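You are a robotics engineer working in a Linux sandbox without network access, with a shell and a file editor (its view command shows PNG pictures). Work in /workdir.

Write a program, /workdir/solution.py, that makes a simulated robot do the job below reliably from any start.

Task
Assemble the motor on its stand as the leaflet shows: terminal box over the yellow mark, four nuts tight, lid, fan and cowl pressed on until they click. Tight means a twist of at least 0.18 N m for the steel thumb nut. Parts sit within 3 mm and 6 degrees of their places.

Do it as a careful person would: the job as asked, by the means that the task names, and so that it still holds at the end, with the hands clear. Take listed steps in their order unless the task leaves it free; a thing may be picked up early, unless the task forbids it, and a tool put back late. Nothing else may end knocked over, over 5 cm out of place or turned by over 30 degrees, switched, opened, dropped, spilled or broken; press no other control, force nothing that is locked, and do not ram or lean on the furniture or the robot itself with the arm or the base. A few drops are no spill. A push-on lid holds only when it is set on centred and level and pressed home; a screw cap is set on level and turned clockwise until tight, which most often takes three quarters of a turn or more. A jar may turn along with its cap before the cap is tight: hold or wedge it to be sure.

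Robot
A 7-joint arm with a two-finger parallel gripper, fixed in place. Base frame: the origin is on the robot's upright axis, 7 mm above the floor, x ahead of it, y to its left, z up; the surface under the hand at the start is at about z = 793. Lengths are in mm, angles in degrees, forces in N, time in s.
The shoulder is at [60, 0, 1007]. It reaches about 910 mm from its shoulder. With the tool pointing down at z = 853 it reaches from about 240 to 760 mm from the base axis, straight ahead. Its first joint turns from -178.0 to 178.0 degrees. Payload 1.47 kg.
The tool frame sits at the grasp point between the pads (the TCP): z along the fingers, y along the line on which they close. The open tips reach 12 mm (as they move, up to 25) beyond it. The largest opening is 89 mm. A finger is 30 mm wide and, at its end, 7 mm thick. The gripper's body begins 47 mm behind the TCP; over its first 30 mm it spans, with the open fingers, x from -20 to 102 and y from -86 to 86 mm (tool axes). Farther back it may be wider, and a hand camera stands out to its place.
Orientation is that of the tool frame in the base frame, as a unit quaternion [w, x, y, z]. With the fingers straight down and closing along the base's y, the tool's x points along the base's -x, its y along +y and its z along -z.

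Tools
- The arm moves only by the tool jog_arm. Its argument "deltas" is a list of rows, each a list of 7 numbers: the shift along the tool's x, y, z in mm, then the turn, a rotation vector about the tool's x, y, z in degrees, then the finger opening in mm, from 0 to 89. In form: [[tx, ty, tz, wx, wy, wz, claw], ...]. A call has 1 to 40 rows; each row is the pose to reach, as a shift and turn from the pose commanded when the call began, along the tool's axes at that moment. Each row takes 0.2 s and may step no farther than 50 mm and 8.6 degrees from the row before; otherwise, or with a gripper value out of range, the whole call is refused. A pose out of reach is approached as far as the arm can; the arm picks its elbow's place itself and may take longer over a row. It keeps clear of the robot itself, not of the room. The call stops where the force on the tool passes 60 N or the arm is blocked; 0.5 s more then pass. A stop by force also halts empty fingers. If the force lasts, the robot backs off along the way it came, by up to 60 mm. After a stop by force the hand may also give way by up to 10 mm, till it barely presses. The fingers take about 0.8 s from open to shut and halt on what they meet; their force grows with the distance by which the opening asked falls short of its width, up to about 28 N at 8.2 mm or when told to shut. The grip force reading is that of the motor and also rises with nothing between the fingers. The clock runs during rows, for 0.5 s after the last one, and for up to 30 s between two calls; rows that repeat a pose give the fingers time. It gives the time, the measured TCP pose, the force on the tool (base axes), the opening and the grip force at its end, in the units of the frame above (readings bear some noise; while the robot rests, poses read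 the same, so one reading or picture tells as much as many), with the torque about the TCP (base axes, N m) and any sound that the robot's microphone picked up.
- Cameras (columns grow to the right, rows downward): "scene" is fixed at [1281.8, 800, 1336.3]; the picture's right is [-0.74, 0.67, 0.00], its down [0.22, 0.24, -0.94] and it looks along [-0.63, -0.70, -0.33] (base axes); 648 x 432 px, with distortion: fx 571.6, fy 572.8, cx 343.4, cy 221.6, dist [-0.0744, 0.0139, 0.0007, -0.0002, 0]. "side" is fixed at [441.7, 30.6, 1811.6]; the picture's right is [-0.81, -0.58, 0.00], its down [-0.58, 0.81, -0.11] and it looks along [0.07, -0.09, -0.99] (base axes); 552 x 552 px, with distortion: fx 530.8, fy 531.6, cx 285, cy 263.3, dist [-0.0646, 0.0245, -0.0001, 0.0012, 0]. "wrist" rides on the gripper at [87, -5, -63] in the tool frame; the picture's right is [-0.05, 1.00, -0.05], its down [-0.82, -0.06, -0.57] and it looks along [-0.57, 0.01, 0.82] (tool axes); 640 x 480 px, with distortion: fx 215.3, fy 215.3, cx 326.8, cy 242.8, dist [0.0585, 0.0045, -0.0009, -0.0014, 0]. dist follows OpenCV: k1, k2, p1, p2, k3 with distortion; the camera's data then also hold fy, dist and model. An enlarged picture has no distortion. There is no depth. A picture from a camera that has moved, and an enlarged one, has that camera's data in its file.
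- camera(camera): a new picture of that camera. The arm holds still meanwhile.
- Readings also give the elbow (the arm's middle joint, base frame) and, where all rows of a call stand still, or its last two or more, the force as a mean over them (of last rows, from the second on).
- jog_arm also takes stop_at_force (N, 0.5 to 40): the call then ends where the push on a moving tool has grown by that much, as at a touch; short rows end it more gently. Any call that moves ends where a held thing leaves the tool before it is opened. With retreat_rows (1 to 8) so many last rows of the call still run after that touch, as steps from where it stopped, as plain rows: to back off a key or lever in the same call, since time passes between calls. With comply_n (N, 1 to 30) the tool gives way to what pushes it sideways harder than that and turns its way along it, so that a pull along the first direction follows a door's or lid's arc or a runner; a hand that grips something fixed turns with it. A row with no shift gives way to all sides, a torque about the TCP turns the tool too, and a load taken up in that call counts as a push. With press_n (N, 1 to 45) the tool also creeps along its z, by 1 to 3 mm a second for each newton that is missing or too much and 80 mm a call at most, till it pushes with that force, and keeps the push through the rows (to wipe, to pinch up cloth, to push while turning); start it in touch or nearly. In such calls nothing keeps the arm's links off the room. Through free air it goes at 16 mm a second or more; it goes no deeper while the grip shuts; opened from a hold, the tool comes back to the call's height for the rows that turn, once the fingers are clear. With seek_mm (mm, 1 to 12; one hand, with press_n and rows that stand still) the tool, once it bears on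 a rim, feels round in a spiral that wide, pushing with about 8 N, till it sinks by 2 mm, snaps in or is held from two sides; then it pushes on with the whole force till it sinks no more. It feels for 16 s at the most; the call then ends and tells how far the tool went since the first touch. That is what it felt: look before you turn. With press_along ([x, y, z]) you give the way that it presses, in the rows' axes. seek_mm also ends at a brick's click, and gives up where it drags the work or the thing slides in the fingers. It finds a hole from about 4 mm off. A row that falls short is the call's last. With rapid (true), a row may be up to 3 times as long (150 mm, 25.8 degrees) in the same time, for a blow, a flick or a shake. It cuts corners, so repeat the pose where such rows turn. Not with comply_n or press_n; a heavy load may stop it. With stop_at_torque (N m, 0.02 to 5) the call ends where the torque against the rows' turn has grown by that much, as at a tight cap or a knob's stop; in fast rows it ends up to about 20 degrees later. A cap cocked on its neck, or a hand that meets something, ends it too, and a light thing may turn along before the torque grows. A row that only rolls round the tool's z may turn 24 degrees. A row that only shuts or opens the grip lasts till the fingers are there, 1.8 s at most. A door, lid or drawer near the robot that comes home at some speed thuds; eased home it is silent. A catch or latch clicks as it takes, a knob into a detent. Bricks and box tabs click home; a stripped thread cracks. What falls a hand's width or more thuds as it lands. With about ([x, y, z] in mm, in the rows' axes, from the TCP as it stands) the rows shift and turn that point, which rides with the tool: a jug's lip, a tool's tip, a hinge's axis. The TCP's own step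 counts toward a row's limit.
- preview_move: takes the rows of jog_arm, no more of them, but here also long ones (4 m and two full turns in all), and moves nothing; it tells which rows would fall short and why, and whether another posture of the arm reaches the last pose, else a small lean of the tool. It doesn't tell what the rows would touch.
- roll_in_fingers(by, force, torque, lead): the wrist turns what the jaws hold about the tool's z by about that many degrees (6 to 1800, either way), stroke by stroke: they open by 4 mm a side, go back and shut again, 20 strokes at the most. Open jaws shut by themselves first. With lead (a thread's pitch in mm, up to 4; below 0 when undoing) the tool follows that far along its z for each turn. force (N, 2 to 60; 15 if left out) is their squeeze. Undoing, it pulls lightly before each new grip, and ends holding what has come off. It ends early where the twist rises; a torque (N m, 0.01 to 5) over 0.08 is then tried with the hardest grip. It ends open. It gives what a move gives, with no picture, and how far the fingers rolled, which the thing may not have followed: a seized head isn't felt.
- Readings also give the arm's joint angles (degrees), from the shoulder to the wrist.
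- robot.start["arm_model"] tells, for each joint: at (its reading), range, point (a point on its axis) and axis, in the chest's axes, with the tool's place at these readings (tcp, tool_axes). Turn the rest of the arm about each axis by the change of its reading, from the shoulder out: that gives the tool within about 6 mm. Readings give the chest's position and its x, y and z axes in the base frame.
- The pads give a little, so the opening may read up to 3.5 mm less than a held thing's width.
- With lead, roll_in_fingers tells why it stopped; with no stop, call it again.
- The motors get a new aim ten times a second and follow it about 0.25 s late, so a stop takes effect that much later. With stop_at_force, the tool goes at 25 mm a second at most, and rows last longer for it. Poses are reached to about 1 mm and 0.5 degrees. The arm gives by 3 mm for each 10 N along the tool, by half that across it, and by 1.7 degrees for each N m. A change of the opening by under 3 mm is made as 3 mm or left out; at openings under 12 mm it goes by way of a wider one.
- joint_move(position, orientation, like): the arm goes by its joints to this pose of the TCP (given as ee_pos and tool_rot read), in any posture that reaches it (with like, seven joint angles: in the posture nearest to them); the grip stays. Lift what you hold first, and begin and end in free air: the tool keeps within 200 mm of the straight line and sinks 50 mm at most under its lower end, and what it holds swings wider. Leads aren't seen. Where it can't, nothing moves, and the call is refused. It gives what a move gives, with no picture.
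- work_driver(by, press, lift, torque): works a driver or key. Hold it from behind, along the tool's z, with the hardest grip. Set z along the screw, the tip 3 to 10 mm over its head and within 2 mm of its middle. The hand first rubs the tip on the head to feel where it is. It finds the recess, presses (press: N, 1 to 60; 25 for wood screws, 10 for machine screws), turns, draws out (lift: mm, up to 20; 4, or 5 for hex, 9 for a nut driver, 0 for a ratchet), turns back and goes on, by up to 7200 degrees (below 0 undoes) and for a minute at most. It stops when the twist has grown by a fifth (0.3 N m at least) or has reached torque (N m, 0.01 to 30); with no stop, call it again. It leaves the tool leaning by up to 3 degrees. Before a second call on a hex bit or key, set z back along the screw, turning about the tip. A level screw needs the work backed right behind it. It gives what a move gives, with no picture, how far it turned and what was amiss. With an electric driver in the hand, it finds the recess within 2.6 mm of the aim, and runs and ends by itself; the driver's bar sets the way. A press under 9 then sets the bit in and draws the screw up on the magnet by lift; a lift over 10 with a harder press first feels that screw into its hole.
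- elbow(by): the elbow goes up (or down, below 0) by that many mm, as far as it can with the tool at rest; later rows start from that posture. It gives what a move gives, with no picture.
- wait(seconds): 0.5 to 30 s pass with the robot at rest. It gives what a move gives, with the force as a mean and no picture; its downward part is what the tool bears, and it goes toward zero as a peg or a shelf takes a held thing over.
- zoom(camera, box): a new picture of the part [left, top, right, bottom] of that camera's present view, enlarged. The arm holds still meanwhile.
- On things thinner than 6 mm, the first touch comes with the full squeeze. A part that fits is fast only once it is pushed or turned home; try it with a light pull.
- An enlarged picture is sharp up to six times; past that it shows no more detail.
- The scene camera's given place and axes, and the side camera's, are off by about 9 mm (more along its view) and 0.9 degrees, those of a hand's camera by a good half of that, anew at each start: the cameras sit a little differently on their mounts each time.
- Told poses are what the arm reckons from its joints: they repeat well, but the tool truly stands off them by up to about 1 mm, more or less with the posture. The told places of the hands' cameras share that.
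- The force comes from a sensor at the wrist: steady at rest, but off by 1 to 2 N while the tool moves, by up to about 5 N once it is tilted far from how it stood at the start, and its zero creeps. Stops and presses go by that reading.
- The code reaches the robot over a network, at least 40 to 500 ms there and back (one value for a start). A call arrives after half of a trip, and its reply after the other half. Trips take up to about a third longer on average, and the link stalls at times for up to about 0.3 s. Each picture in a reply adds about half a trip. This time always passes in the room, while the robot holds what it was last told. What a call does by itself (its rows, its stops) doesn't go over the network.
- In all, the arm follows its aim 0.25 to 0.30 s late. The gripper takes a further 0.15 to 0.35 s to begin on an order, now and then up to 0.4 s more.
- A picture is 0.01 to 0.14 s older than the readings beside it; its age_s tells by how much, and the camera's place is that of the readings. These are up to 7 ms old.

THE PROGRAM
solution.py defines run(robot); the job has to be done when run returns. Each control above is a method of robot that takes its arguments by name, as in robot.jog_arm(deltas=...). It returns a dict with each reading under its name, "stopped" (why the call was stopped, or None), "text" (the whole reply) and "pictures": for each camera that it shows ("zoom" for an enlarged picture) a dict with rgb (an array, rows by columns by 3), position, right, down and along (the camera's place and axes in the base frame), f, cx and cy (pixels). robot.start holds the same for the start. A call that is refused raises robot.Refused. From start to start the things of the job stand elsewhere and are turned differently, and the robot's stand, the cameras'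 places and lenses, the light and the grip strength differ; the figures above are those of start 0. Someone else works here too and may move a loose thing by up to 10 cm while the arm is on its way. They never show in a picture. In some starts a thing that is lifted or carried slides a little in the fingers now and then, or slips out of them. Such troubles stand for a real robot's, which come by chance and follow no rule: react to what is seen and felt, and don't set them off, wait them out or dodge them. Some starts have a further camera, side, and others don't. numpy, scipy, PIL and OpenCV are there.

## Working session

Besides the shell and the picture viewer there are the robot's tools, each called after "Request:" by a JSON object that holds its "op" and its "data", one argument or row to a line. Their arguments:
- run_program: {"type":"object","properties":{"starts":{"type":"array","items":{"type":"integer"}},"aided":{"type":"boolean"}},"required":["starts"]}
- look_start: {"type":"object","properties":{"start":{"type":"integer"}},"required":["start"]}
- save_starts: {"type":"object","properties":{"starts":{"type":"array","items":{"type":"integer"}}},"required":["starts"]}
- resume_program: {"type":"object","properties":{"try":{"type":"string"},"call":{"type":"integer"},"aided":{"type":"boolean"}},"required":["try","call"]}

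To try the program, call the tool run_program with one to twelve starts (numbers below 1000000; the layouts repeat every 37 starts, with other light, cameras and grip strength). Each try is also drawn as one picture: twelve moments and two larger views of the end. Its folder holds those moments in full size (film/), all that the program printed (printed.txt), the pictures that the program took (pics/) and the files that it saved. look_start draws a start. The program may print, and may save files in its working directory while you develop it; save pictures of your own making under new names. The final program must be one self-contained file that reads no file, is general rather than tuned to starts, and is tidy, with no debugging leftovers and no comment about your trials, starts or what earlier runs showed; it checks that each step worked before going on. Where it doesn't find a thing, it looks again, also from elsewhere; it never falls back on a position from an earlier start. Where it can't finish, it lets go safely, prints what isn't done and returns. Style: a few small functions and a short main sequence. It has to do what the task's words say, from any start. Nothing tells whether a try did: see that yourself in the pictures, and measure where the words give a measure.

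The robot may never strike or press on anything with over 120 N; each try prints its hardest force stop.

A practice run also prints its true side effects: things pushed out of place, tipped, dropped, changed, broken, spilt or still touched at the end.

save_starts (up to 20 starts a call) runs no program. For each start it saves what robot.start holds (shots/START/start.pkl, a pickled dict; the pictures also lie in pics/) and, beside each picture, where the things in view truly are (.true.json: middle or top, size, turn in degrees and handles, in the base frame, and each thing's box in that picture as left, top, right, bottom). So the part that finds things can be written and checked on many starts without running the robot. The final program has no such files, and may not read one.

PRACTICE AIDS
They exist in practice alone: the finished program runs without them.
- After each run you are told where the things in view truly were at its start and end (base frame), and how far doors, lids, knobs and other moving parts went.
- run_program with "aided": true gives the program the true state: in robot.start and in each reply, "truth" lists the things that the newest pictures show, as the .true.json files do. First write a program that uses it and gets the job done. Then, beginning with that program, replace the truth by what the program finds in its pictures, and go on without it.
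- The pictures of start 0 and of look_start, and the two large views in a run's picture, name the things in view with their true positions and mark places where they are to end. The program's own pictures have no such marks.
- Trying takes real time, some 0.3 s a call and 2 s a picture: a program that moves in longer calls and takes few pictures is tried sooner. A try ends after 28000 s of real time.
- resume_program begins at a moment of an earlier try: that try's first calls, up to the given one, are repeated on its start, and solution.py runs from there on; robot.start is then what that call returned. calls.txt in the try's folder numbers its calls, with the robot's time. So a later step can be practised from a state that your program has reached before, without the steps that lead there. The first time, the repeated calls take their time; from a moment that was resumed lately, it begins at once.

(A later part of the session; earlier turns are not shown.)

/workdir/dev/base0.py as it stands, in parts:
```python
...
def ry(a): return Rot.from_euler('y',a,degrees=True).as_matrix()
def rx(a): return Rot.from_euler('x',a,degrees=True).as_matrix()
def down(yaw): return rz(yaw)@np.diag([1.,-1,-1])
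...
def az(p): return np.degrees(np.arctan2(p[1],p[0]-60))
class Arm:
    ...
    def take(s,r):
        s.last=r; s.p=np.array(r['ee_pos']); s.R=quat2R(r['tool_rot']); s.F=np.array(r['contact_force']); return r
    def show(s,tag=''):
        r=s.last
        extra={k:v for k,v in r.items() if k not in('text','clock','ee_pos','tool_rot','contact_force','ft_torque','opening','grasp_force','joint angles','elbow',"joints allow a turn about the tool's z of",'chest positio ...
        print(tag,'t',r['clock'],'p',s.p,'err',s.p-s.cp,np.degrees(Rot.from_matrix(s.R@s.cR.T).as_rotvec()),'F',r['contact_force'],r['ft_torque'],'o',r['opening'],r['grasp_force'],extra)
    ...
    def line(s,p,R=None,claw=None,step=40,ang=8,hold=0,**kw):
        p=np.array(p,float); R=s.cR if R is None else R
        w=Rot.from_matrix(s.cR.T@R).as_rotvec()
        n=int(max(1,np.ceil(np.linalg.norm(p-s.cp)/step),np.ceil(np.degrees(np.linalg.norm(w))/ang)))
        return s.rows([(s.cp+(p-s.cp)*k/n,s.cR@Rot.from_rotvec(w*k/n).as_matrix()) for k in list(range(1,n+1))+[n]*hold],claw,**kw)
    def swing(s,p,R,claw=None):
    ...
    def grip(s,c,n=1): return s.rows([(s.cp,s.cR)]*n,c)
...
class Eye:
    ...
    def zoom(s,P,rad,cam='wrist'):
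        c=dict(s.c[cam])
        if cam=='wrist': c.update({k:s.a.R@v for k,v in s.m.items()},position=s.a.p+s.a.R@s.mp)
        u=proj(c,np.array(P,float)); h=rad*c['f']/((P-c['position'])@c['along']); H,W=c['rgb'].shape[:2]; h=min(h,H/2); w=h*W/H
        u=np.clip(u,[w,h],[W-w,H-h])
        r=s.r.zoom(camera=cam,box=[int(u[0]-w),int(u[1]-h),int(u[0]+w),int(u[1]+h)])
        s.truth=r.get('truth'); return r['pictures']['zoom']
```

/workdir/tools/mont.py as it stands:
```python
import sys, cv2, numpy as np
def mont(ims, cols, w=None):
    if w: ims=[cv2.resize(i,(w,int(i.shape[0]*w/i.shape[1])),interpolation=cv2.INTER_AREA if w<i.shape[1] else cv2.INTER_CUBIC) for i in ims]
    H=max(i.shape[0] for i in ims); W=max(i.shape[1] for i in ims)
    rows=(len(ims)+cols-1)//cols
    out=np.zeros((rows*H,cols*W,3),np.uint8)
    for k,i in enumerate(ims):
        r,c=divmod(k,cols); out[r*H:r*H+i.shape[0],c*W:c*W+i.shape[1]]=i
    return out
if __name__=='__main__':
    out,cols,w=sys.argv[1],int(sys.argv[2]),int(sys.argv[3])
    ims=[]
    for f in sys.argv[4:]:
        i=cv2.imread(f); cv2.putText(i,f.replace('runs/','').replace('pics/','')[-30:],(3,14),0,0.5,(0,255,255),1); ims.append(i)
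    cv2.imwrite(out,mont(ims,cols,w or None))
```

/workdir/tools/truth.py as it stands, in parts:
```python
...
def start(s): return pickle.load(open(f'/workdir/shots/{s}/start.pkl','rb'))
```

```bash
cd /workdir; d=$(ls -d runs/* | tail -1); echo $d; cut -c1-220 $d/printed.txt; ls $d/pics | grep png | tr '\n' ' '
```

```text
runs/004_start26
/workdir/runs/004_start26 ['.link', 'solution.py', 'printed.txt', 'pics'] 2
[{'name': 'ball bearing', 'centre': [108.0, 545.0, 799.0], 'size': [30.0, 30.0, 9.0], 'yaw': 82.0, 'tilt': 0, 'foot_top_z': [795.0, 804.0]}, {'name': 'ball bearing', 'centre': [165.0, 368.0, 799.0], 'size': [30.0, 30.0, 
 t 2.8 p [294.9 491.1 994.7] err [-0.1  0.1 -0.3] [-0.22  0.05  0.03] F [-0.4, 0.0, -0.1] [0.0, -0.06, 0.0] o 88.8 0.1 {}
 t 5.3 p [295.5 490.6 974.1] err [ 0.5 -0.4 -0.9] [-0.17 -0.19  0.24] F [-0.1, 0.2, 0.0] [-0.02, 0.0, 0.0] o 88.8 0.0 {}
[71.6, 14.2, -8.1, 98.1, 1.9, 68.0, -161.6] [0.001, -0.38, 0.925, -0.002]
 t 7.8 p [295.5 491.3 975.2] err [0.5 0.3 0.2] [-0.11  0.03 -0.08] F [0.5, 0.1, 0.2] [0.0, 0.07, 0.01] o 88.8 0.1 {}
[79.0, 14.7, -16.4, 97.7, 4.4, 68.3, -92.9] [0.0, 0.222, 0.975, -0.001]
 t 10.4 p [295.6 490.7 975.3] err [ 0.6 -0.3  0.3] [ 0.01  0.16 -0.01] F [0.0, 0.2, 0.3] [-0.03, 0.01, 0.0] o 88.8 0.0 {}
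[86.2, 15.3, -24.8, 97.9, 6.9, 68.4, -24.8] [-0.001, 0.741, 0.672, -0.001]
 t 12.9 p [295.5 490.7 975.1] err [ 0.5 -0.3  0.1] [ 0.23  0.03 -0.06] F [-0.1, 0.1, -0.1] [0.0, -0.01, 0.0] o 88.8 0.0 {}
[93.9, 16.3, -33.7, 98.1, 9.7, 68.4, 43.2] [-0.002, 0.992, 0.125, 0.0]
 t 15.5 p [295.6 490.6 974.8] err [ 0.6 -0.4 -0.2] [0.05 0.1  0.04] F [-0.2, -0.1, 0.0] [0.02, -0.02, 0.01] o 88.8 0.1 {}
[101.2, 18.1, -42.5, 98.0, 13.1, 69.0, 111.0] [0.0, 0.885, -0.466, -0.001]
ball bearing t 24.2 p [107.9 544.7 964.8] err [-0.1 -0.3 -0.2] [ 0.11  0.   -0.04] F [-0.6, 0.3, 0.4] [-0.05, -0.08, 0.0] o 88.8 0.0 {}
ball bearing t 30.6 p [107.6 544.6 964.8] err [-0.4 -0.4 -0.2] [0.13 0.1  0.09] F [0.1, 0.1, 0.0] [-0.01, 0.02, 0.0] o 88.8 0.1 {}
steel thumb nut t 39.3 p [129.2 586.7 919.8] err [ 0.2 -0.3 -0.2] [-0.23 -0.01 -0.09] F [0.2, 0.7, -0.1] [-0.1, 0.03, 0.01] o 88.8 0.1 {}
steel thumb nut t 45.7 p [128.7 587.  919.5] err [-0.3 -0.  -0.5] [-0.21  0.15 -0.32] F [0.0, 0.0, 0.1] [0.01, 0.01, 0.0] o 88.8 0.2 {}
terminal board t 54.5 p [ 86.7 378.6 919.6] err [ 0.7 -0.4 -0.4] [-0.22 -0.13 -0.12] F [-0.7, -0.1, 0.5] [0.02, -0.09, 0.0] o 88.8 0.0 {}
terminal board t 60.9 p [ 86.5 379.2 920.4] err [0.5 0.2 0.4] [-0.1   0.13 -0.08] F [-0.4, 0.3, 0.1] [-0.04, -0.05, 0.01] o 88.8 0.2 {}
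terminal box lid t 70.6 p [425.  355.2 965.5] err [0.  0.2 0.5] [-0.07 -0.22  0.05] F [-0.2, 0.0, 0.2] [0.0, -0.03, 0.01] o 88.8 0.1 {}
terminal box lid t 77.0 p [425.9 354.7 965.3] err [ 0.9 -0.3  0.3] [ 0.15  0.05 -0.15] F [-0.1, -0.2, 0.1] [0.04, -0.03, 0.01] o 88.8 0.0 {}
cooling fan t 85.7 p [252.2 226.9 920.6] err [ 0.2 -0.1  0.6] [ 0.11 -0.03 -0.15] F [-0.3, -0.5, 0.3] [0.07, -0.04, 0.01] o 88.8 0.1 {}
cooling fan t 92.0 p [251.7 226.7 919.5] err [-0.3 -0.3 -0.5] [0.05 0.1  0.07] F [-0.3, 0.0, 0.1] [0.01, -0.03, 0.01] o 88.8 0.1 {}
fan cowl t 100.8 p [513.4 428.9 920.6] err [ 0.4 -0.1  0.6] [-0.07  0.14  0.09] F [-0.2, -0.2, 0.6] [0.04, -0.02, 0.01] o 88.8 0.0 {}
fan cowl t 107.2 p [513.  428.6 919.9] err [ 0.  -0.4 -0.1] [ 0.05 -0.16 -0.16] F [-0.5, -0.1, -0.5] [0.02, -0.06, 0.01] o 88.8 0.1 {}
end shield t 116.1 p [327.  312.4 919.8] err [ 0.  -0.6 -0.2] [ 0.    0.   -0.02] F [-0.2, 0.0, 0.5] [0.0, -0.03, 0.01] o 88.8 0.0 {}
end shield t 122.5 p [327.3 313.  920. ] err [ 0.3 -0.   0. ] [-0.05 -0.1   0.05] F [-0.4, 0.0, 0.0] [0.0, -0.06, 0.01] o 88.8 0.1 {}
rotor t 132.2 p [ 98.3 474.5 920.4] err [0.3 0.5 0.4] [ 0.11  0.01 -0.14] F [-0.4, -0.5, 0.3] [0.09, -0.06, 0.01] o 88.8 0.1 {}
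rotor t 138.6 p [ 98.5 474.1 919.9] err [ 0.5  0.1 -0.1] [-0.11  0.01 -0.12] F [-0.8, 0.1, 0.5] [-0.01, -0.11, 0.02] o 88.8 0.0 {}
stator t 147.6 p [-16.4 532.8 920.8] err [-0.4 -0.2  0.8] [ 0.02 -0.11 -0.06] F [-0.5, 0.3, 0.3] [-0.03, -0.06, 0.01] o 88.8 0.0 {}
stator t 154.0 p [-15.9 532.6 920.3] err [ 0.1 -0.4  0.3] [-0.12 -0.34 -0.18] F [-0.5, 0.3, 0.2] [-0.03, -0.06, 0.02] o 88.8 0.2 {}
106.7697172164917
000_scene.png 000_side.png 000_wrist.png 004_zoom.png 006_zoom.png 009_zoom.png 011_zoom.png 014_zoom.png 015_zoom.png 016_zoom.png 021_zoom.png 025_zoom.png 027_zoom.png 032_zoom.png 036_zoom.png 038_zoom.png 043_zoom.png 047_zoom.png 049_zoom.png 054_zoom.png 058_zoom.png 060_zoom.png 065_zoom.png 069_zoom.png 071_zoom.png 076_zoom.png 080_zoom.png 082_zoom.png 087_zoom.png 091_zoom.png 093_zoom.png 098_zoom.png 102_zoom.png 104_zoom.png 109_zoom.png 113_zoom.png 115_zoom.png 
```

```bash
cd /workdir && p=runs/004_start26/pics; python3 tools/mont.py tmp/m.png 3 0 $p/{004,006,011,014,015,016}_zoom.png; python3 tools/mont.py tmp/m1.png 3 500 $p/{021,025,027,032,036,038,043,047,049,054,058,060}_zoom.png;  python3 tools/mont.py tmp/m2.png 3 500 $p/{065,069,071,076,080,082,087,091,093,098,102,104,109,113,115}_zoom.png
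```

```text
(no output)
```

View /workdir/tmp/m.png

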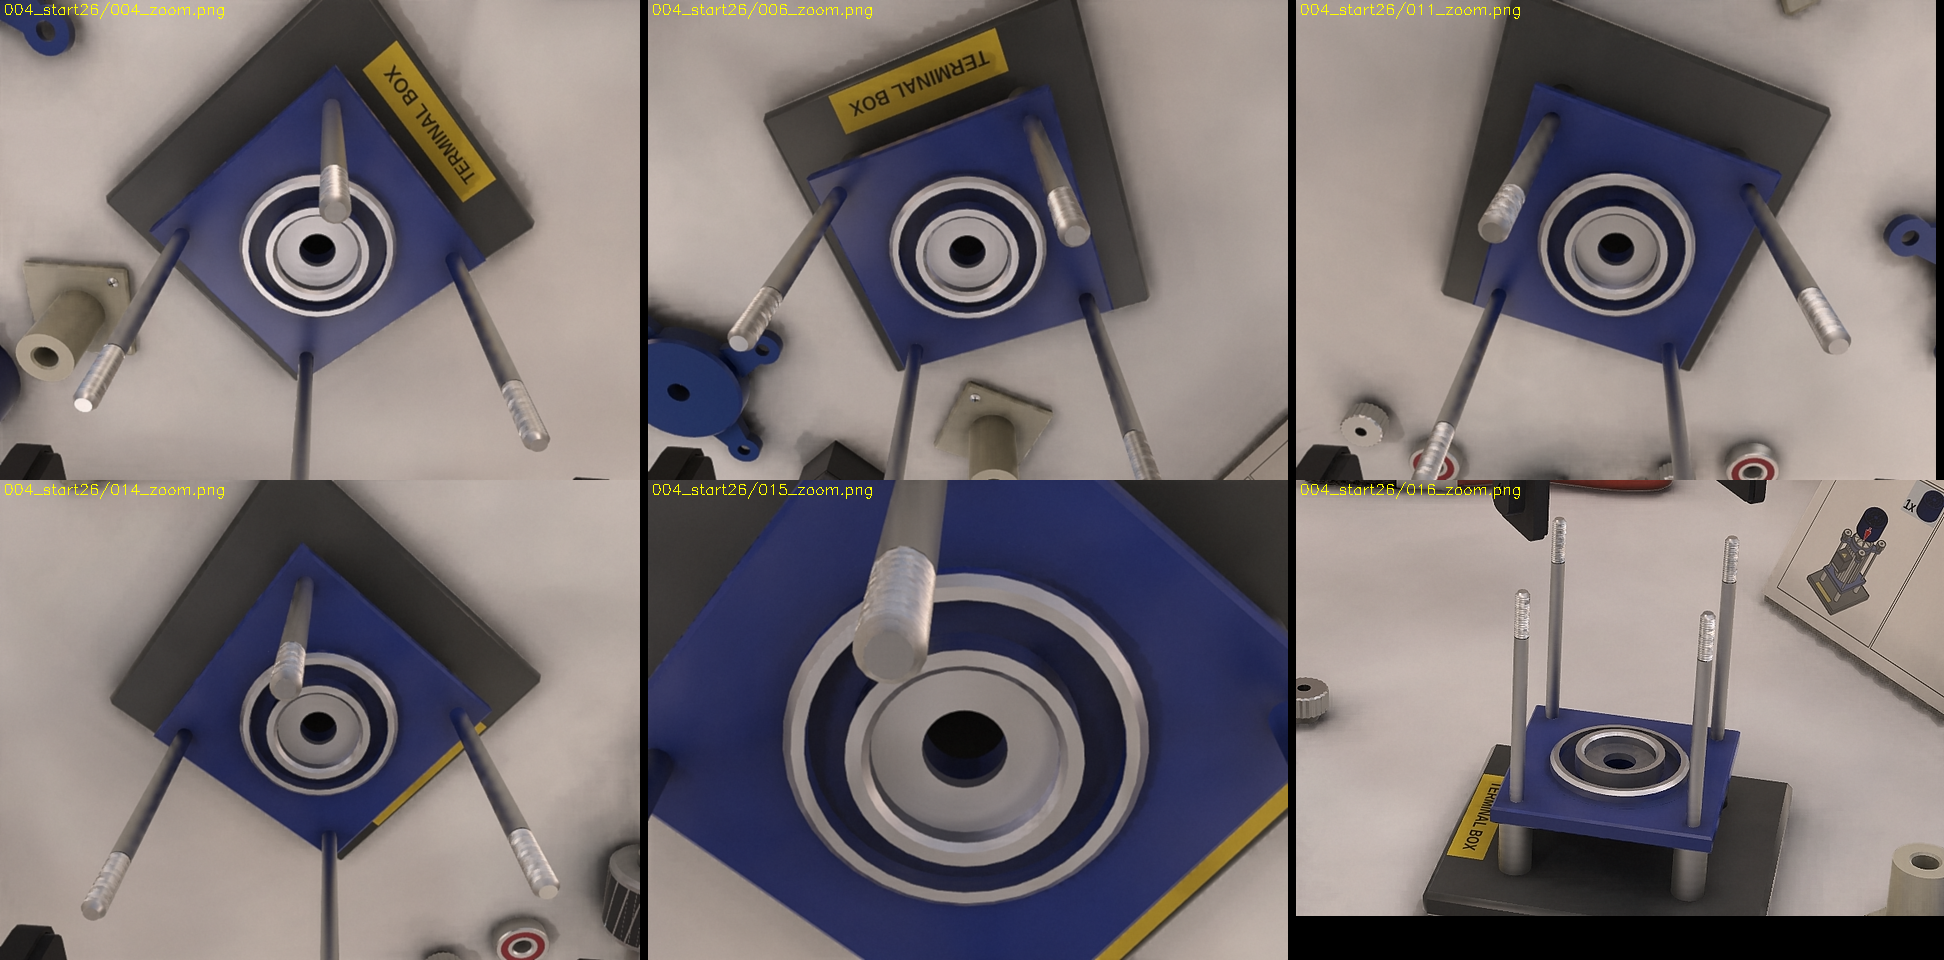

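View /workdir/tmp/m1.png

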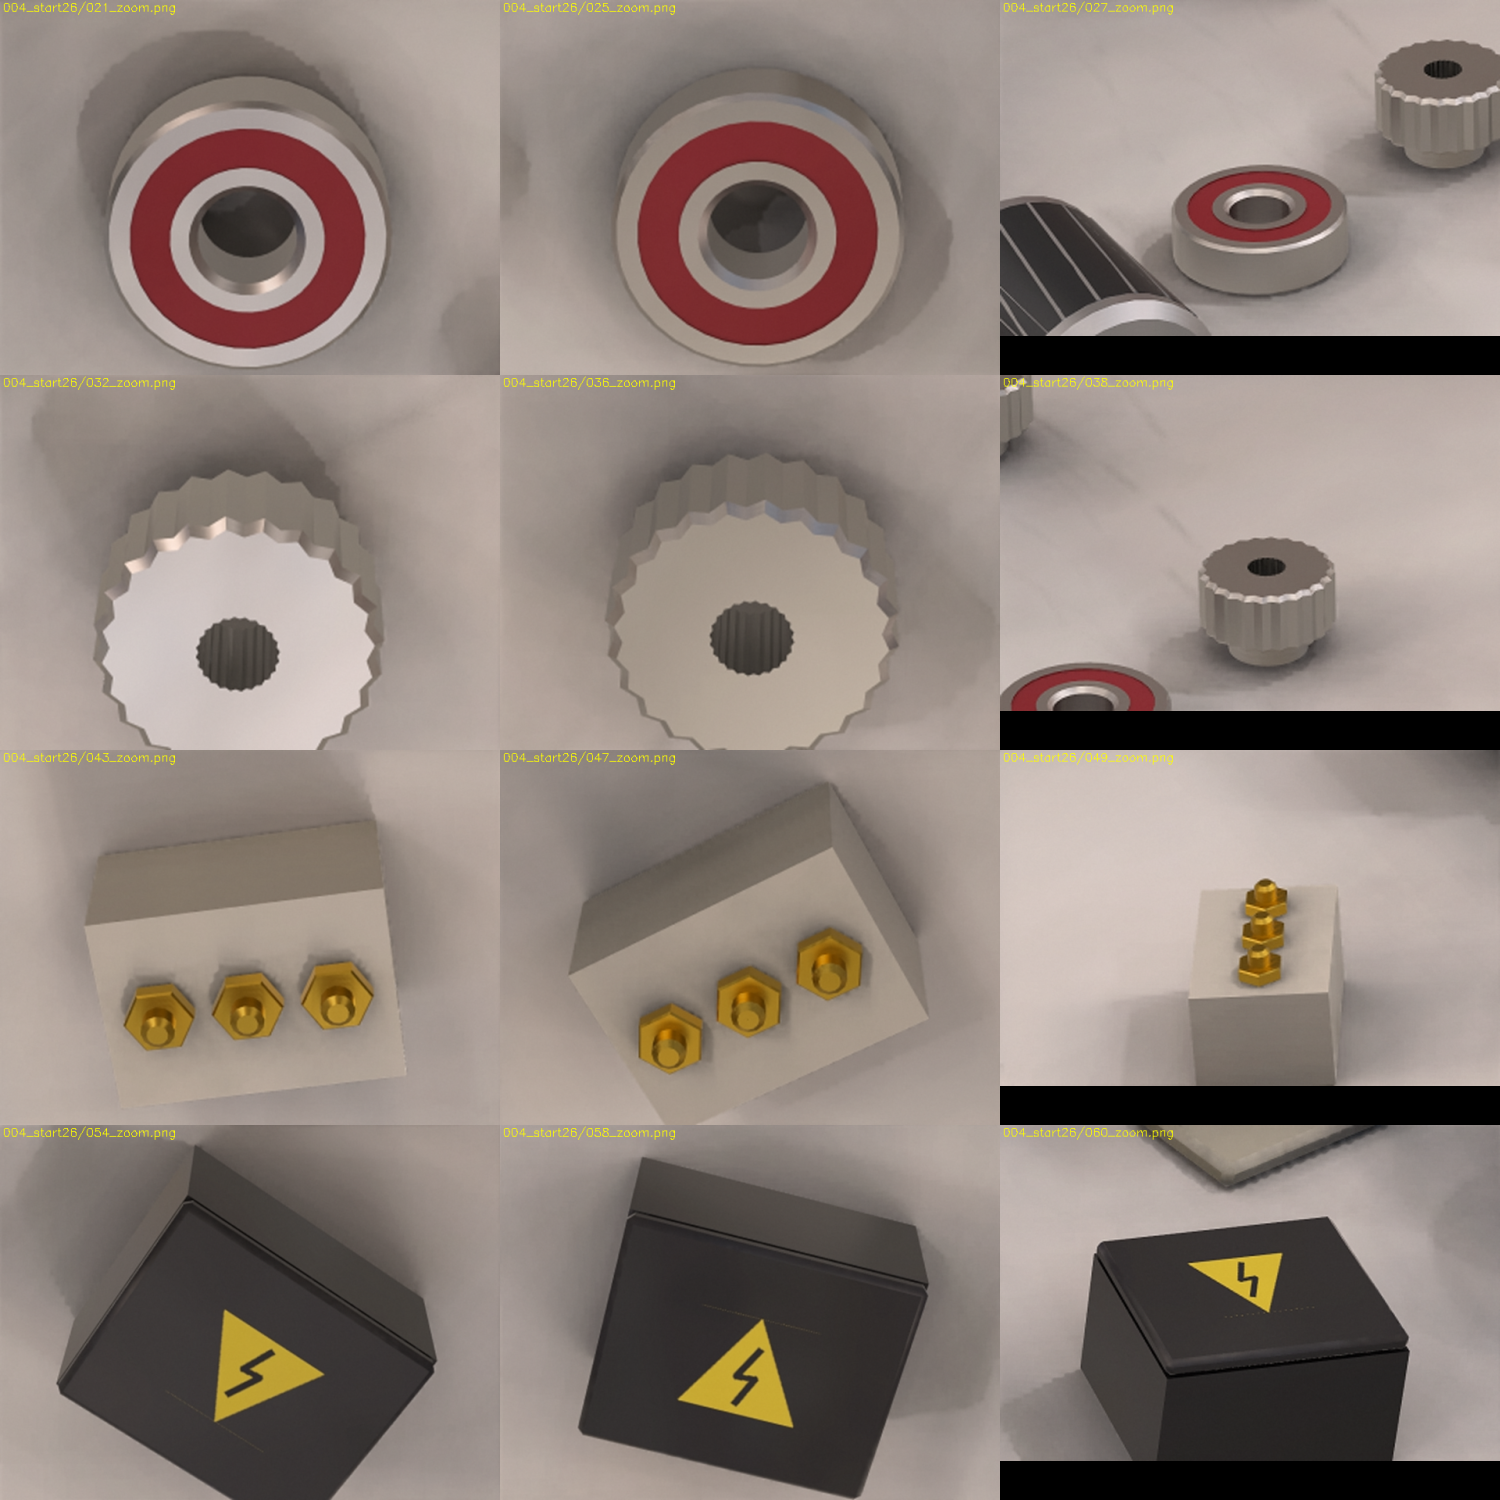

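View /workdir/tmp/m2.png

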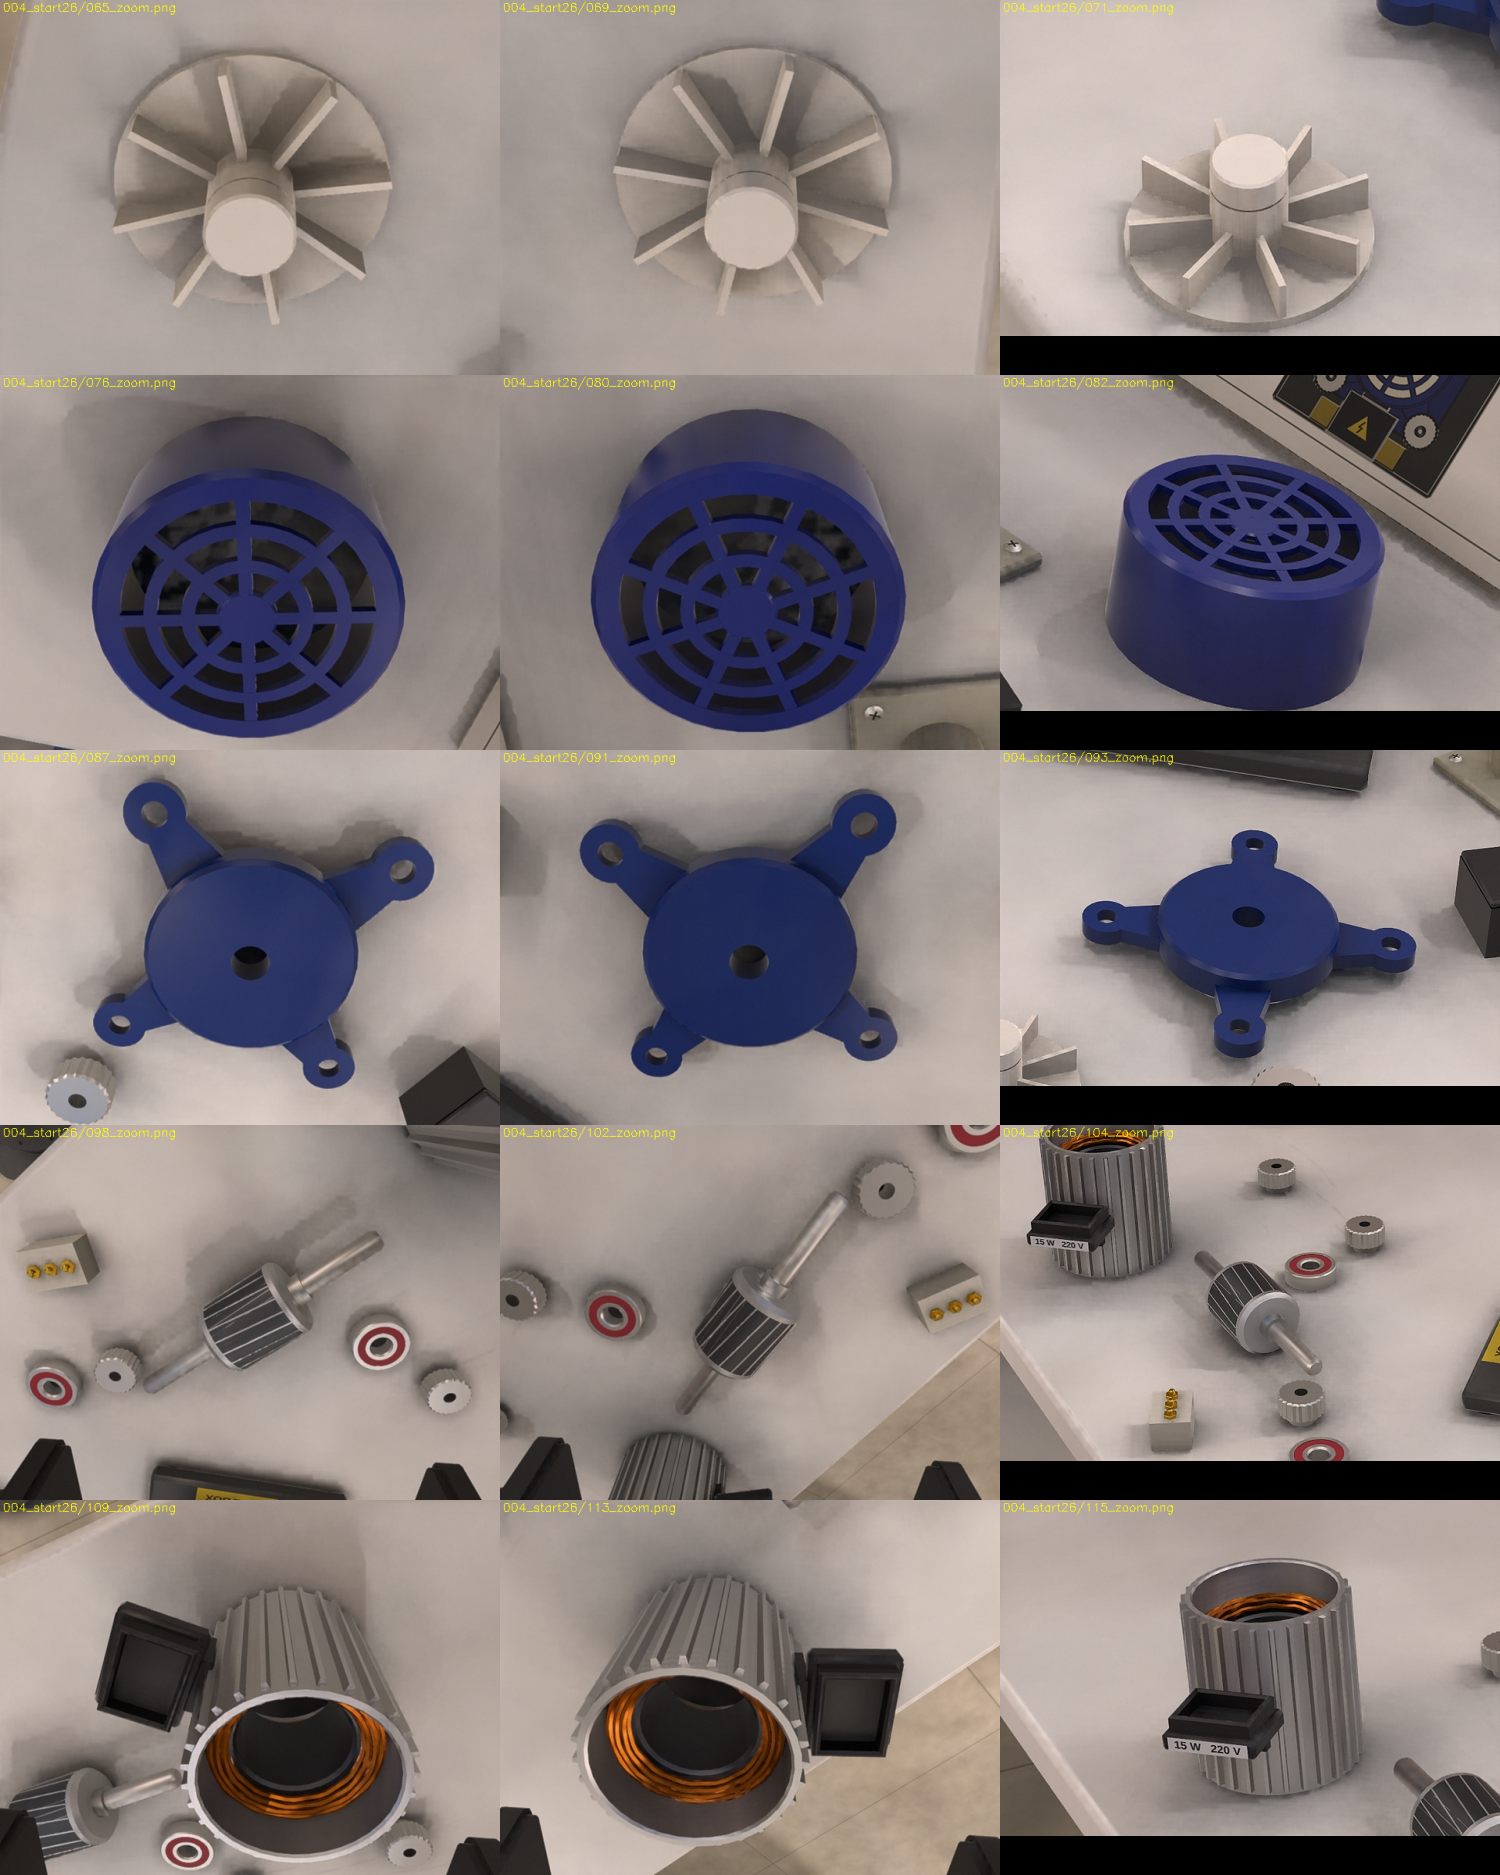

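```bash
cd /workdir && cat dev/base0.py - > solution.py <<'E'
def run(robot):
    a=Arm(robot); e=Eye(robot,a); T=robot.start['truth']; shots=[]
    def Z(tag,P,rad,cam='wrist'):
        p=e.zoom(np.array(P,float),rad,cam); shots.append(dict(tag=tag,cam=cam,pic=p,p=a.p,R=a.R,o=a.last['opening']))
    g=lambda n:[t for t in T if t['name']==n]
    S=np.array(g('motor stand')[0]['centre']); z0=g('stator')[0]['foot_top_z'][0]; S[2]=z0
    def view(P,yaw,tilt,dist,roll=0):
        R=down(az(P)+yaw)@rx(roll)@ry(tilt); p=np.array(P)-R@(e.mp+dist*e.m['along'])
        a.swing(p,R)
    a.swing([S[0],S[1],z0+220],down(az(S)+90))
    for yaw,tilt,roll in ((150,0,0),(150,35,0),(90,35,0),(90,10,25),(90,10,-25),(0,0,0),(-90,0,0),(-90,35,0),(-150,20,0)):
        view(S+[0,0,45],yaw,tilt,270,roll); a.show(); print(a.last['joint angles'])
        Z('stand',S+[0,0,60],95)
    Z('stand',S+[0,0,70],90,'scene'); Z('stand',S+[0,0,70],110,'side')
    for n in ('rotor','stator'):
        c=np.array(g(n)[0]['centre'])
        for yaw,tilt in ((-130,35),(-40,0),(50,0),(140,35)):
            view(c,yaw,tilt,250); Z(n,c,75)
        Z(n,c,75,'scene')
    P=np.array([200,300,z0+120]); a.swing(P+[0,0,100],down(az(P)+120))
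    v=P-e.c['scene']['position']; va=np.degrees(np.arctan2(v[1],v[0])); print('va',va,az(P))
    for yaw in (va+180,va+90):
        a.swing(P,down(yaw))
        for o in ((89,60,30,0) if yaw==va+180 else (89,)):
            a.grip(o); a.show('grip'); Z('hand',a.p+[0,0,40],90,'scene')
            shots.append(dict(tag='hand',cam='wrist',pic=robot.camera(camera='wrist')['pictures']['wrist'],p=a.p,R=a.R,o=a.last['opening']))
        Z('hand',a.p+[0,0,110],170,'scene')
    P=np.array([180,290,z0+50])
    for o in (0,30,60,89):
        a.line(P,claw=o,hold=4); a.show('above')
        r=a.line(P-[0,0,50],step=2,stop_at_force=3); a.show('touch'); 
        a.take(robot.wait(seconds=0.5)); a.show('wait')
        a.line(a.cp+[0,0,10]); a.show('up')
    print(r['text'])
    a.line(P+[0,0,100])
    pickle.dump(shots,open('shots.pkl','wb'))
E
```

```text
(no output)
```

Request:
{"op": "run_program", "data": {
  "starts": [26],
  "aided": true
}}

```text
start 26: the program ran to its end; ended at 123 s after 80 calls; force stops 0; side effects: none; picture: runs/005_start26/film.png
truly, at the start (base frame, mm): ball bearing middle [108.0, 545.0, 799.0], turned 82.0 degrees; ball bearing middle [165.0, 368.0, 799.0], turned -6.0 degrees; stator middle [-16.0, 533.0, 835.0], turned 1.0 degrees; rotor middle [98.0, 474.0, 813.0], turned 45.0 degrees; end shield middle [327.0, 313.0, 804.0], turned -41.0 degrees; terminal board middle [86.0, 379.0, 806.0], turned 108.0 degrees; steel thumb nut middle [129.0, 587.0, 803.0], turned -64.0 degrees; steel thumb nut middle [145.0, 407.0, 803.0], turned 131.0 degrees; steel thumb nut middle [54.0, 649.0, 803.0], turned 25.0 degrees; steel thumb nut middle [350.0, 232.0, 803.0], turned 104.0 degrees; terminal box lid middle [425.0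, 355.0, 808.0], turned -157.0 degrees; cooling fan middle [252.0, 227.0, 807.0], turned -16.0 degrees; fan cowl middle [513.0, 429.0, 815.0], turned -167.0 degrees; motor stand middle [295.0, 491.0, 867.0], turned -92.0 degrees
truly, at the end (base frame, mm): ball bearing middle [108.0, 545.0, 799.0], turned 82.0 degrees; ball bearing middle [165.0, 368.0, 799.0], turned -6.0 degrees; stator middle [-16.0, 533.0, 835.0], turned 1.0 degrees; rotor middle [98.0, 474.0, 813.0], turned 45.0 degrees; end shield middle [327.0, 313.0, 804.0], turned -41.0 degrees; terminal board middle [86.0, 379.0, 806.0], turned 108.0 degrees; steel thumb nut middle [129.0, 587.0, 803.0], turned -64.0 degrees; steel thumb nut middle [145.0, 407.0, 803.0], turned 131.0 degrees; steel thumb nut middle [54.0, 649.0, 803.0], turned 25.0 degrees; steel thumb nut middle [350.0, 232.0, 803.0], turned 104.0 degrees; terminal box lid middle [425.0, 355.0, 808.0], turned -157.0 degrees; cooling fan middle [252.0, 227.0, 807.0], turned -16.0 degrees; fan cowl middle [513.0, 429.0, 815.0], turned -167.0 degrees; motor stand middle [295.0, 491.0, 867.0], turned -92.0 degrees
.0 {'mean force': [-0.18, 0.12, 0.46]}
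up t 106.5 p [181.  289.2 832.7] err [-0.3 -1.1 -0.2] [0.11 0.02 0.01] F [-0.1, -0.1, 0.2] [0.02, 0.0, 0.01] o 30.0 0.1 {}
above t 108.1 p [179.8 288.9 844.8] err [-0.2 -1.1 -0.2] [0. 0. 0.] F [-0.2, 0.0, -0.4] [0.02, -0.04, 0.0] o 60.0 0.0 {'mean force': [-0.25, -0.13, -0.22]}
touch t 111.6 p [180.  289.4 819.5] err [0. 0. 0.] [0. 0. 0.] F [-0.6, 0.1, 0.6] [-0.04, -0.04, -0.01] o 60.0 0.3 {'stopped': "stopped in row 15: the force on the tool changed by as much as was asked; the commanded pose now lies on the row's line, as far along as the tool got", 'stopped in row 15': "the force on the tool changed by as much as was asked; the commanded pose now lies on the row's line, as far along as the tool got"}
wait t 112.7 p [180.1 289.4 819.6] err [0.1 0.  0.1] [ 0.02 -0.11 -0.  ] F [-0.5, 0.1, 0.1] [-0.03, -0.04, -0.01] o 60.0 0.4 {'mean force': [-0.43, 0.06, 0.17]}
up t 113.5 p [180.1 289.4 830.1] err [0.1 0.  0.6] [ 0.13 -0.1   0.01] F [-0.3, -0.3, 0.0] [0.05, -0.04, 0.0] o 60.0 0.0 {}
above t 115.1 p [179.8 290.1 845.3] err [-0.2  0.1  0.3] [ 0.13 -0.1   0.01] F [-0.5, -0.3, 0.3] [0.05, -0.05, 0.01] o 88.8 0.1 {'mean force': [-0.52, -0.15, 0.35]}
touch t 119.5 p [180.  289.9 811.5] err [0. 0. 0.] [0. 0. 0.] F [-0.5, -0.1, 0.6] [-0.02, -0.05, 0.0] o 88.8 0.0 {'stopped': "stopped in row 19: the force on the tool changed by as much as was asked; the commanded pose now lies on the row's line, as far along as the tool got", 'stopped in row 19': "the force on the tool changed by as much as was asked; the commanded pose now lies on the row's line, as far along as the tool got"}
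wait t 120.6 p [179.9 290.  811.5] err [-0.1  0.1  0. ] [0.11 0.02 0.01] F [-0.3, -0.1, 0.5] [-0.01, -0.04, 0.01] o 88.8 0.1 {'mean force': [-0.39, -0.03, 0.36]}
up t 121.4 p [179.8 289.9 821.4] err [-0.2  0.  -0.1] [0.11 0.02 0.01] F [0.0, 0.2, -0.1] [-0.02, 0.01, 0.01] o 88.8 0.1 {}
clock: 119.5
ee_pos: [180.0, 289.9, 811.5]
tool_rot: [0.093, -0.142, 0.985, 0.032]
contact_force: [-0.5, -0.1, 0.6]
ft_torque: [-0.02, -0.05, 0.0]
opening: 88.8
grasp_force: 0.0
joint angles: [-41.9, 47.8, 106.4, 160.4, -72.8, 56.2, -73.6]
elbow: [248.1, -100.9, 1215.0]
joints allow a turn about the tool's z of: [270.0, -100.0]
chest position: [0.1, 0.1, 1007.0]
chest axes: [[1.0, 0.0, 0.0], [0.0, 1.0, 0.0], [0.0, 0.0, 1.0]]
stopped in row 19: the force on the tool changed by as much as was asked; the commanded pose now lies on the row's line, as far along as the tool got
```

```bash
cd /workdir; d=$(ls -d runs/* | tail -1); echo $d; cut -c1-260 $d/printed.txt | head -36; python3 -c "
import pickle,sys,cv2; sys.path.insert(0,'tools')
from mont import mont
S=pickle.load(open('$d/shots.pkl','rb'))
cv2.imwrite('tmp/m.png',mont([s['pic']['rgb'][...,::-1] for s in S if s['tag']=='hand'],4,450))"
```

```text
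runs/005_start26
 t 6.6 p [ 258.6  473.4 1018.1] err [ 0.78  0.08 -0.71] [0.11 0.03 0.13] F [0.0, -0.3, 0.3] [0.05, 0.02, 0.0] o 88.8 0.0 {}
[72.9, 6.9, -6.0, 100.3, 0.8, 72.8, -147.8]
 t 8.8 p [ 317.   516.4 1012.9] err [-31.49 -19.06   3.1 ] [  6.23 -10.08   0.45] F [-0.3, -0.4, 0.0] [0.06, -0.05, 0.0] o 88.8 0.1 {'out of reach, approached as far as the arm can': 'row 5 (row 5: the arm is stretched; short by 19.0 mm and 6.0 degrees)'}
[61.4, 53.9, -8.7, 27.4, 16.6, 120.4, -154.0]
 t 12.0 p [ 329.3  447.9 1007.6] err [-30.95 -19.01  -2.2 ] [  6.16 -10.14   0.29] F [-0.6, 0.2, 0.3] [-0.03, -0.08, -0.02] o 88.8 0.0 {}
[64.9, 8.5, -19.5, 104.4, 34.7, 72.3, -124.4]
 t 14.3 p [ 291.8  550.9 1004.8] err [-31.02 -19.06   1.52] [ 6.15 -9.96  0.38] F [-0.4, -0.1, 0.2] [0.03, -0.07, 0.02] o 88.8 0.0 {}
[72.6, 47.3, -18.2, 41.0, 16.4, 108.2, -90.7]
 t 16.5 p [227.5 411.7 985. ] err [-28.49 -18.62 -23.72] [  5.99 -10.21   0.19] F [0.4, -0.2, 0.2] [0.01, 0.06, 0.03] o 88.8 0.1 {}
[84.5, -26.0, -18.7, 152.6, -13.1, 18.0, -83.0]
 t 20.3 p [ 285.9  504.9 1015. ] err [-32.46 -20.    -3.81] [  6.01 -10.19   0.37] F [-0.6, 0.1, 0.1] [-0.01, -0.09, -0.01] o 88.8 0.1 {}
[73.8, 7.3, -5.6, 103.0, -7.5, 60.4, 6.7]
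 t 23.6 p [ 297.   447.6 1011.1] err [-31.9  -20.04  -7.71] [  6.02 -10.32   0.24] F [-0.2, 0.4, -0.5] [-0.06, -0.04, -0.02] o 88.8 0.1 {}
[71.3, -1.8, -6.5, 114.6, -8.2, 57.6, 93.9]
 t 26.1 p [199.9 496.8 990.1] err [-29.85 -18.29 -19.7 ] [ 6.16 -9.93  0.42] F [-0.9, -0.1, 0.1] [0.02, -0.07, 0.02] o 88.8 0.1 {}
[92.6, 14.4, -1.3, 101.7, -40.9, 80.3, 132.8]
 t 29.3 p [ 254.   493.3 1011.5] err [-32.81 -20.08 -10.44] [  5.84 -10.04   0.04] F [-0.5, 0.3, 0.5] [-0.02, -0.04, 0.0] o 88.8 0.1 {}
[81.3, 19.6, -7.7, 84.2, -12.1, 87.2, 162.9]
va 106.47812855373029 64.98310652189998
grip t 78.8 p [190.3 292.4 870.1] err [ -9.7  -7.6 -44.9] [  6.15 -10.18   0.2 ] F [-0.2, 0.3, -0.3] [-0.02, -0.02, 0.0] o 88.8 0.0 {'mean force': [-0.09, 0.24, -0.2]}
grip t 80.5 p [190.4 292.4 870.1] err [ -9.6  -7.6 -44.9] [  6.15 -10.18   0.2 ] F [-0.1, 0.1, -0.2] [0.0, -0.01, 0.02] o 60.0 0.1 {'mean force': [-0.07, 0.21, -0.2]}
grip t 82.2 p [190.4 292.4 870.1] err [ -9.6  -7.6 -44.9] [  6.15 -10.18   0.2 ] F [-0.2, 0.4, -0.2] [-0.04, -0.03, 0.0] o 30.0 0.1 {'mean force': [-0.06, 0.22, -0.2]}
grip t 83.9 p [190.4 292.4 870.1] err [ -9.6  -7.6 -44.9] [  6.15 -10.18   0.2 ] F [0.0, 0.2, 0.0] [-0.01, 0.01, 0.01] o 0.0 19.0 {'mean force': [-0.1, 0.23, -0.18]}
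grip t 94.2 p [189.9 292.6 869.6] err [-10.1  -7.4 -45.4] [ 5.96 -9.93  0.17] F [-0.3, 0.1, 0.3] [-0.01, -0.03, 0.01] o 88.8 0.1 {'mean force': [-0.23, 0.22, 0.22]}
above t 97.0 p [186.9 291.4 812.6] err [  6.9   1.4 -32.4] [  4.38 -10.26   0.16] F [8.0, -12.6, 42.6] [-1.15, 0.16, -0.1] o 75.6 21.9 {'mean force': [7.61, -15.81, 52.1]}
touch t 97.9 p [185.5 294.5 812.2] err [0. 0. 0.] [0. 0. 0.] F [-2.3, -0.1, 6.6] [0.02, 0.07, -0.05] o 70.8 2.2 {'stopped': "stopped in row 1: the force on the tool changed by as much as was asked; the commanded pose now lies on the row's line, as far along as
wait t 98.9 p [184.7 299.6 818.8] err [-0.8  5.1  6.6] [1.21 0.29 0.23] F [-7.7, 5.6, 21.3] [0.45, 0.53, 0.03] o 43.2 11.0 {'mean force': [-4.73, 1.14, 15.47]}
up t 99.8 p [186.5 295.  821.9] err [ 1.   0.5 -0.3] [ 0.37 -0.06 -0.09] F [-0.3, 2.7, 4.2] [0.01, 0.03, -0.03] o 0.0 19.8 {}
above t 101.4 p [181.3 289.5 842.8] err [ 1.3 -0.5 -2.2] [-0.18 -0.25 -0.14] F [-0.1, -0.1, -0.2] [0.03, -0.01, 0.01] o 30.0 0.0 {'mean force': [-0.27, -0.16, 0.03]}
touch t 104.4 p [181.3 290.3 822.9] err [0. 0. 0.] [0. 0. 0.] F [-0.2, 0.2, 0.6] [-0.03, 0.02, 0.01] o 30.0 0.0 {'stopped': "stopped in row 12: the force on the tool changed by as much as was asked; the commanded pose now lies on the row's line, as far along a
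wait t 105.5 p [181.3 290.3 822.9] err [0. 0. 0.] [0. 0. 0.] F [-0.1, 0.4, 0.5] [-0.07, 0.03, 0.0] o 30.0 0.0 {'mean force': [-0.18, 0.12, 0.46]}
up t 106.5 p [181.  289.2 832.7] err [-0.3 -1.1 -0.2] [0.11 0.02 0.01] F [-0.1, -0.1, 0.2] [0.02, 0.0, 0.01] o 30.0 0.1 {}
above t 108.1 p [179.8 288.9 844.8] err [-0.2 -1.1 -0.2] [0. 0. 0.] F [-0.2, 0.0, -0.4] [0.02, -0.04, 0.0] o 60.0 0.0 {'mean force': [-0.25, -0.13, -0.22]}
touch t 111.6 p [180.  289.4 819.5] err [0. 0. 0.] [0. 0. 0.] F [-0.6, 0.1, 0.6] [-0.04, -0.04, -0.01] o 60.0 0.3 {'stopped': "stopped in row 15: the force on the tool changed by as much as was asked; the commanded pose now lies on the row's line, as far along
wait t 112.7 p [180.1 289.4 819.6] err [0.1 0.  0.1] [ 0.02 -0.11 -0.  ] F [-0.5, 0.1, 0.1] [-0.03, -0.04, -0.01] o 60.0 0.4 {'mean force': [-0.43, 0.06, 0.17]}
up t 113.5 p [180.1 289.4 830.1] err [0.1 0.  0.6] [ 0.13 -0.1   0.01] F [-0.3, -0.3, 0.0] [0.05, -0.04, 0.0] o 60.0 0.0 {}
```

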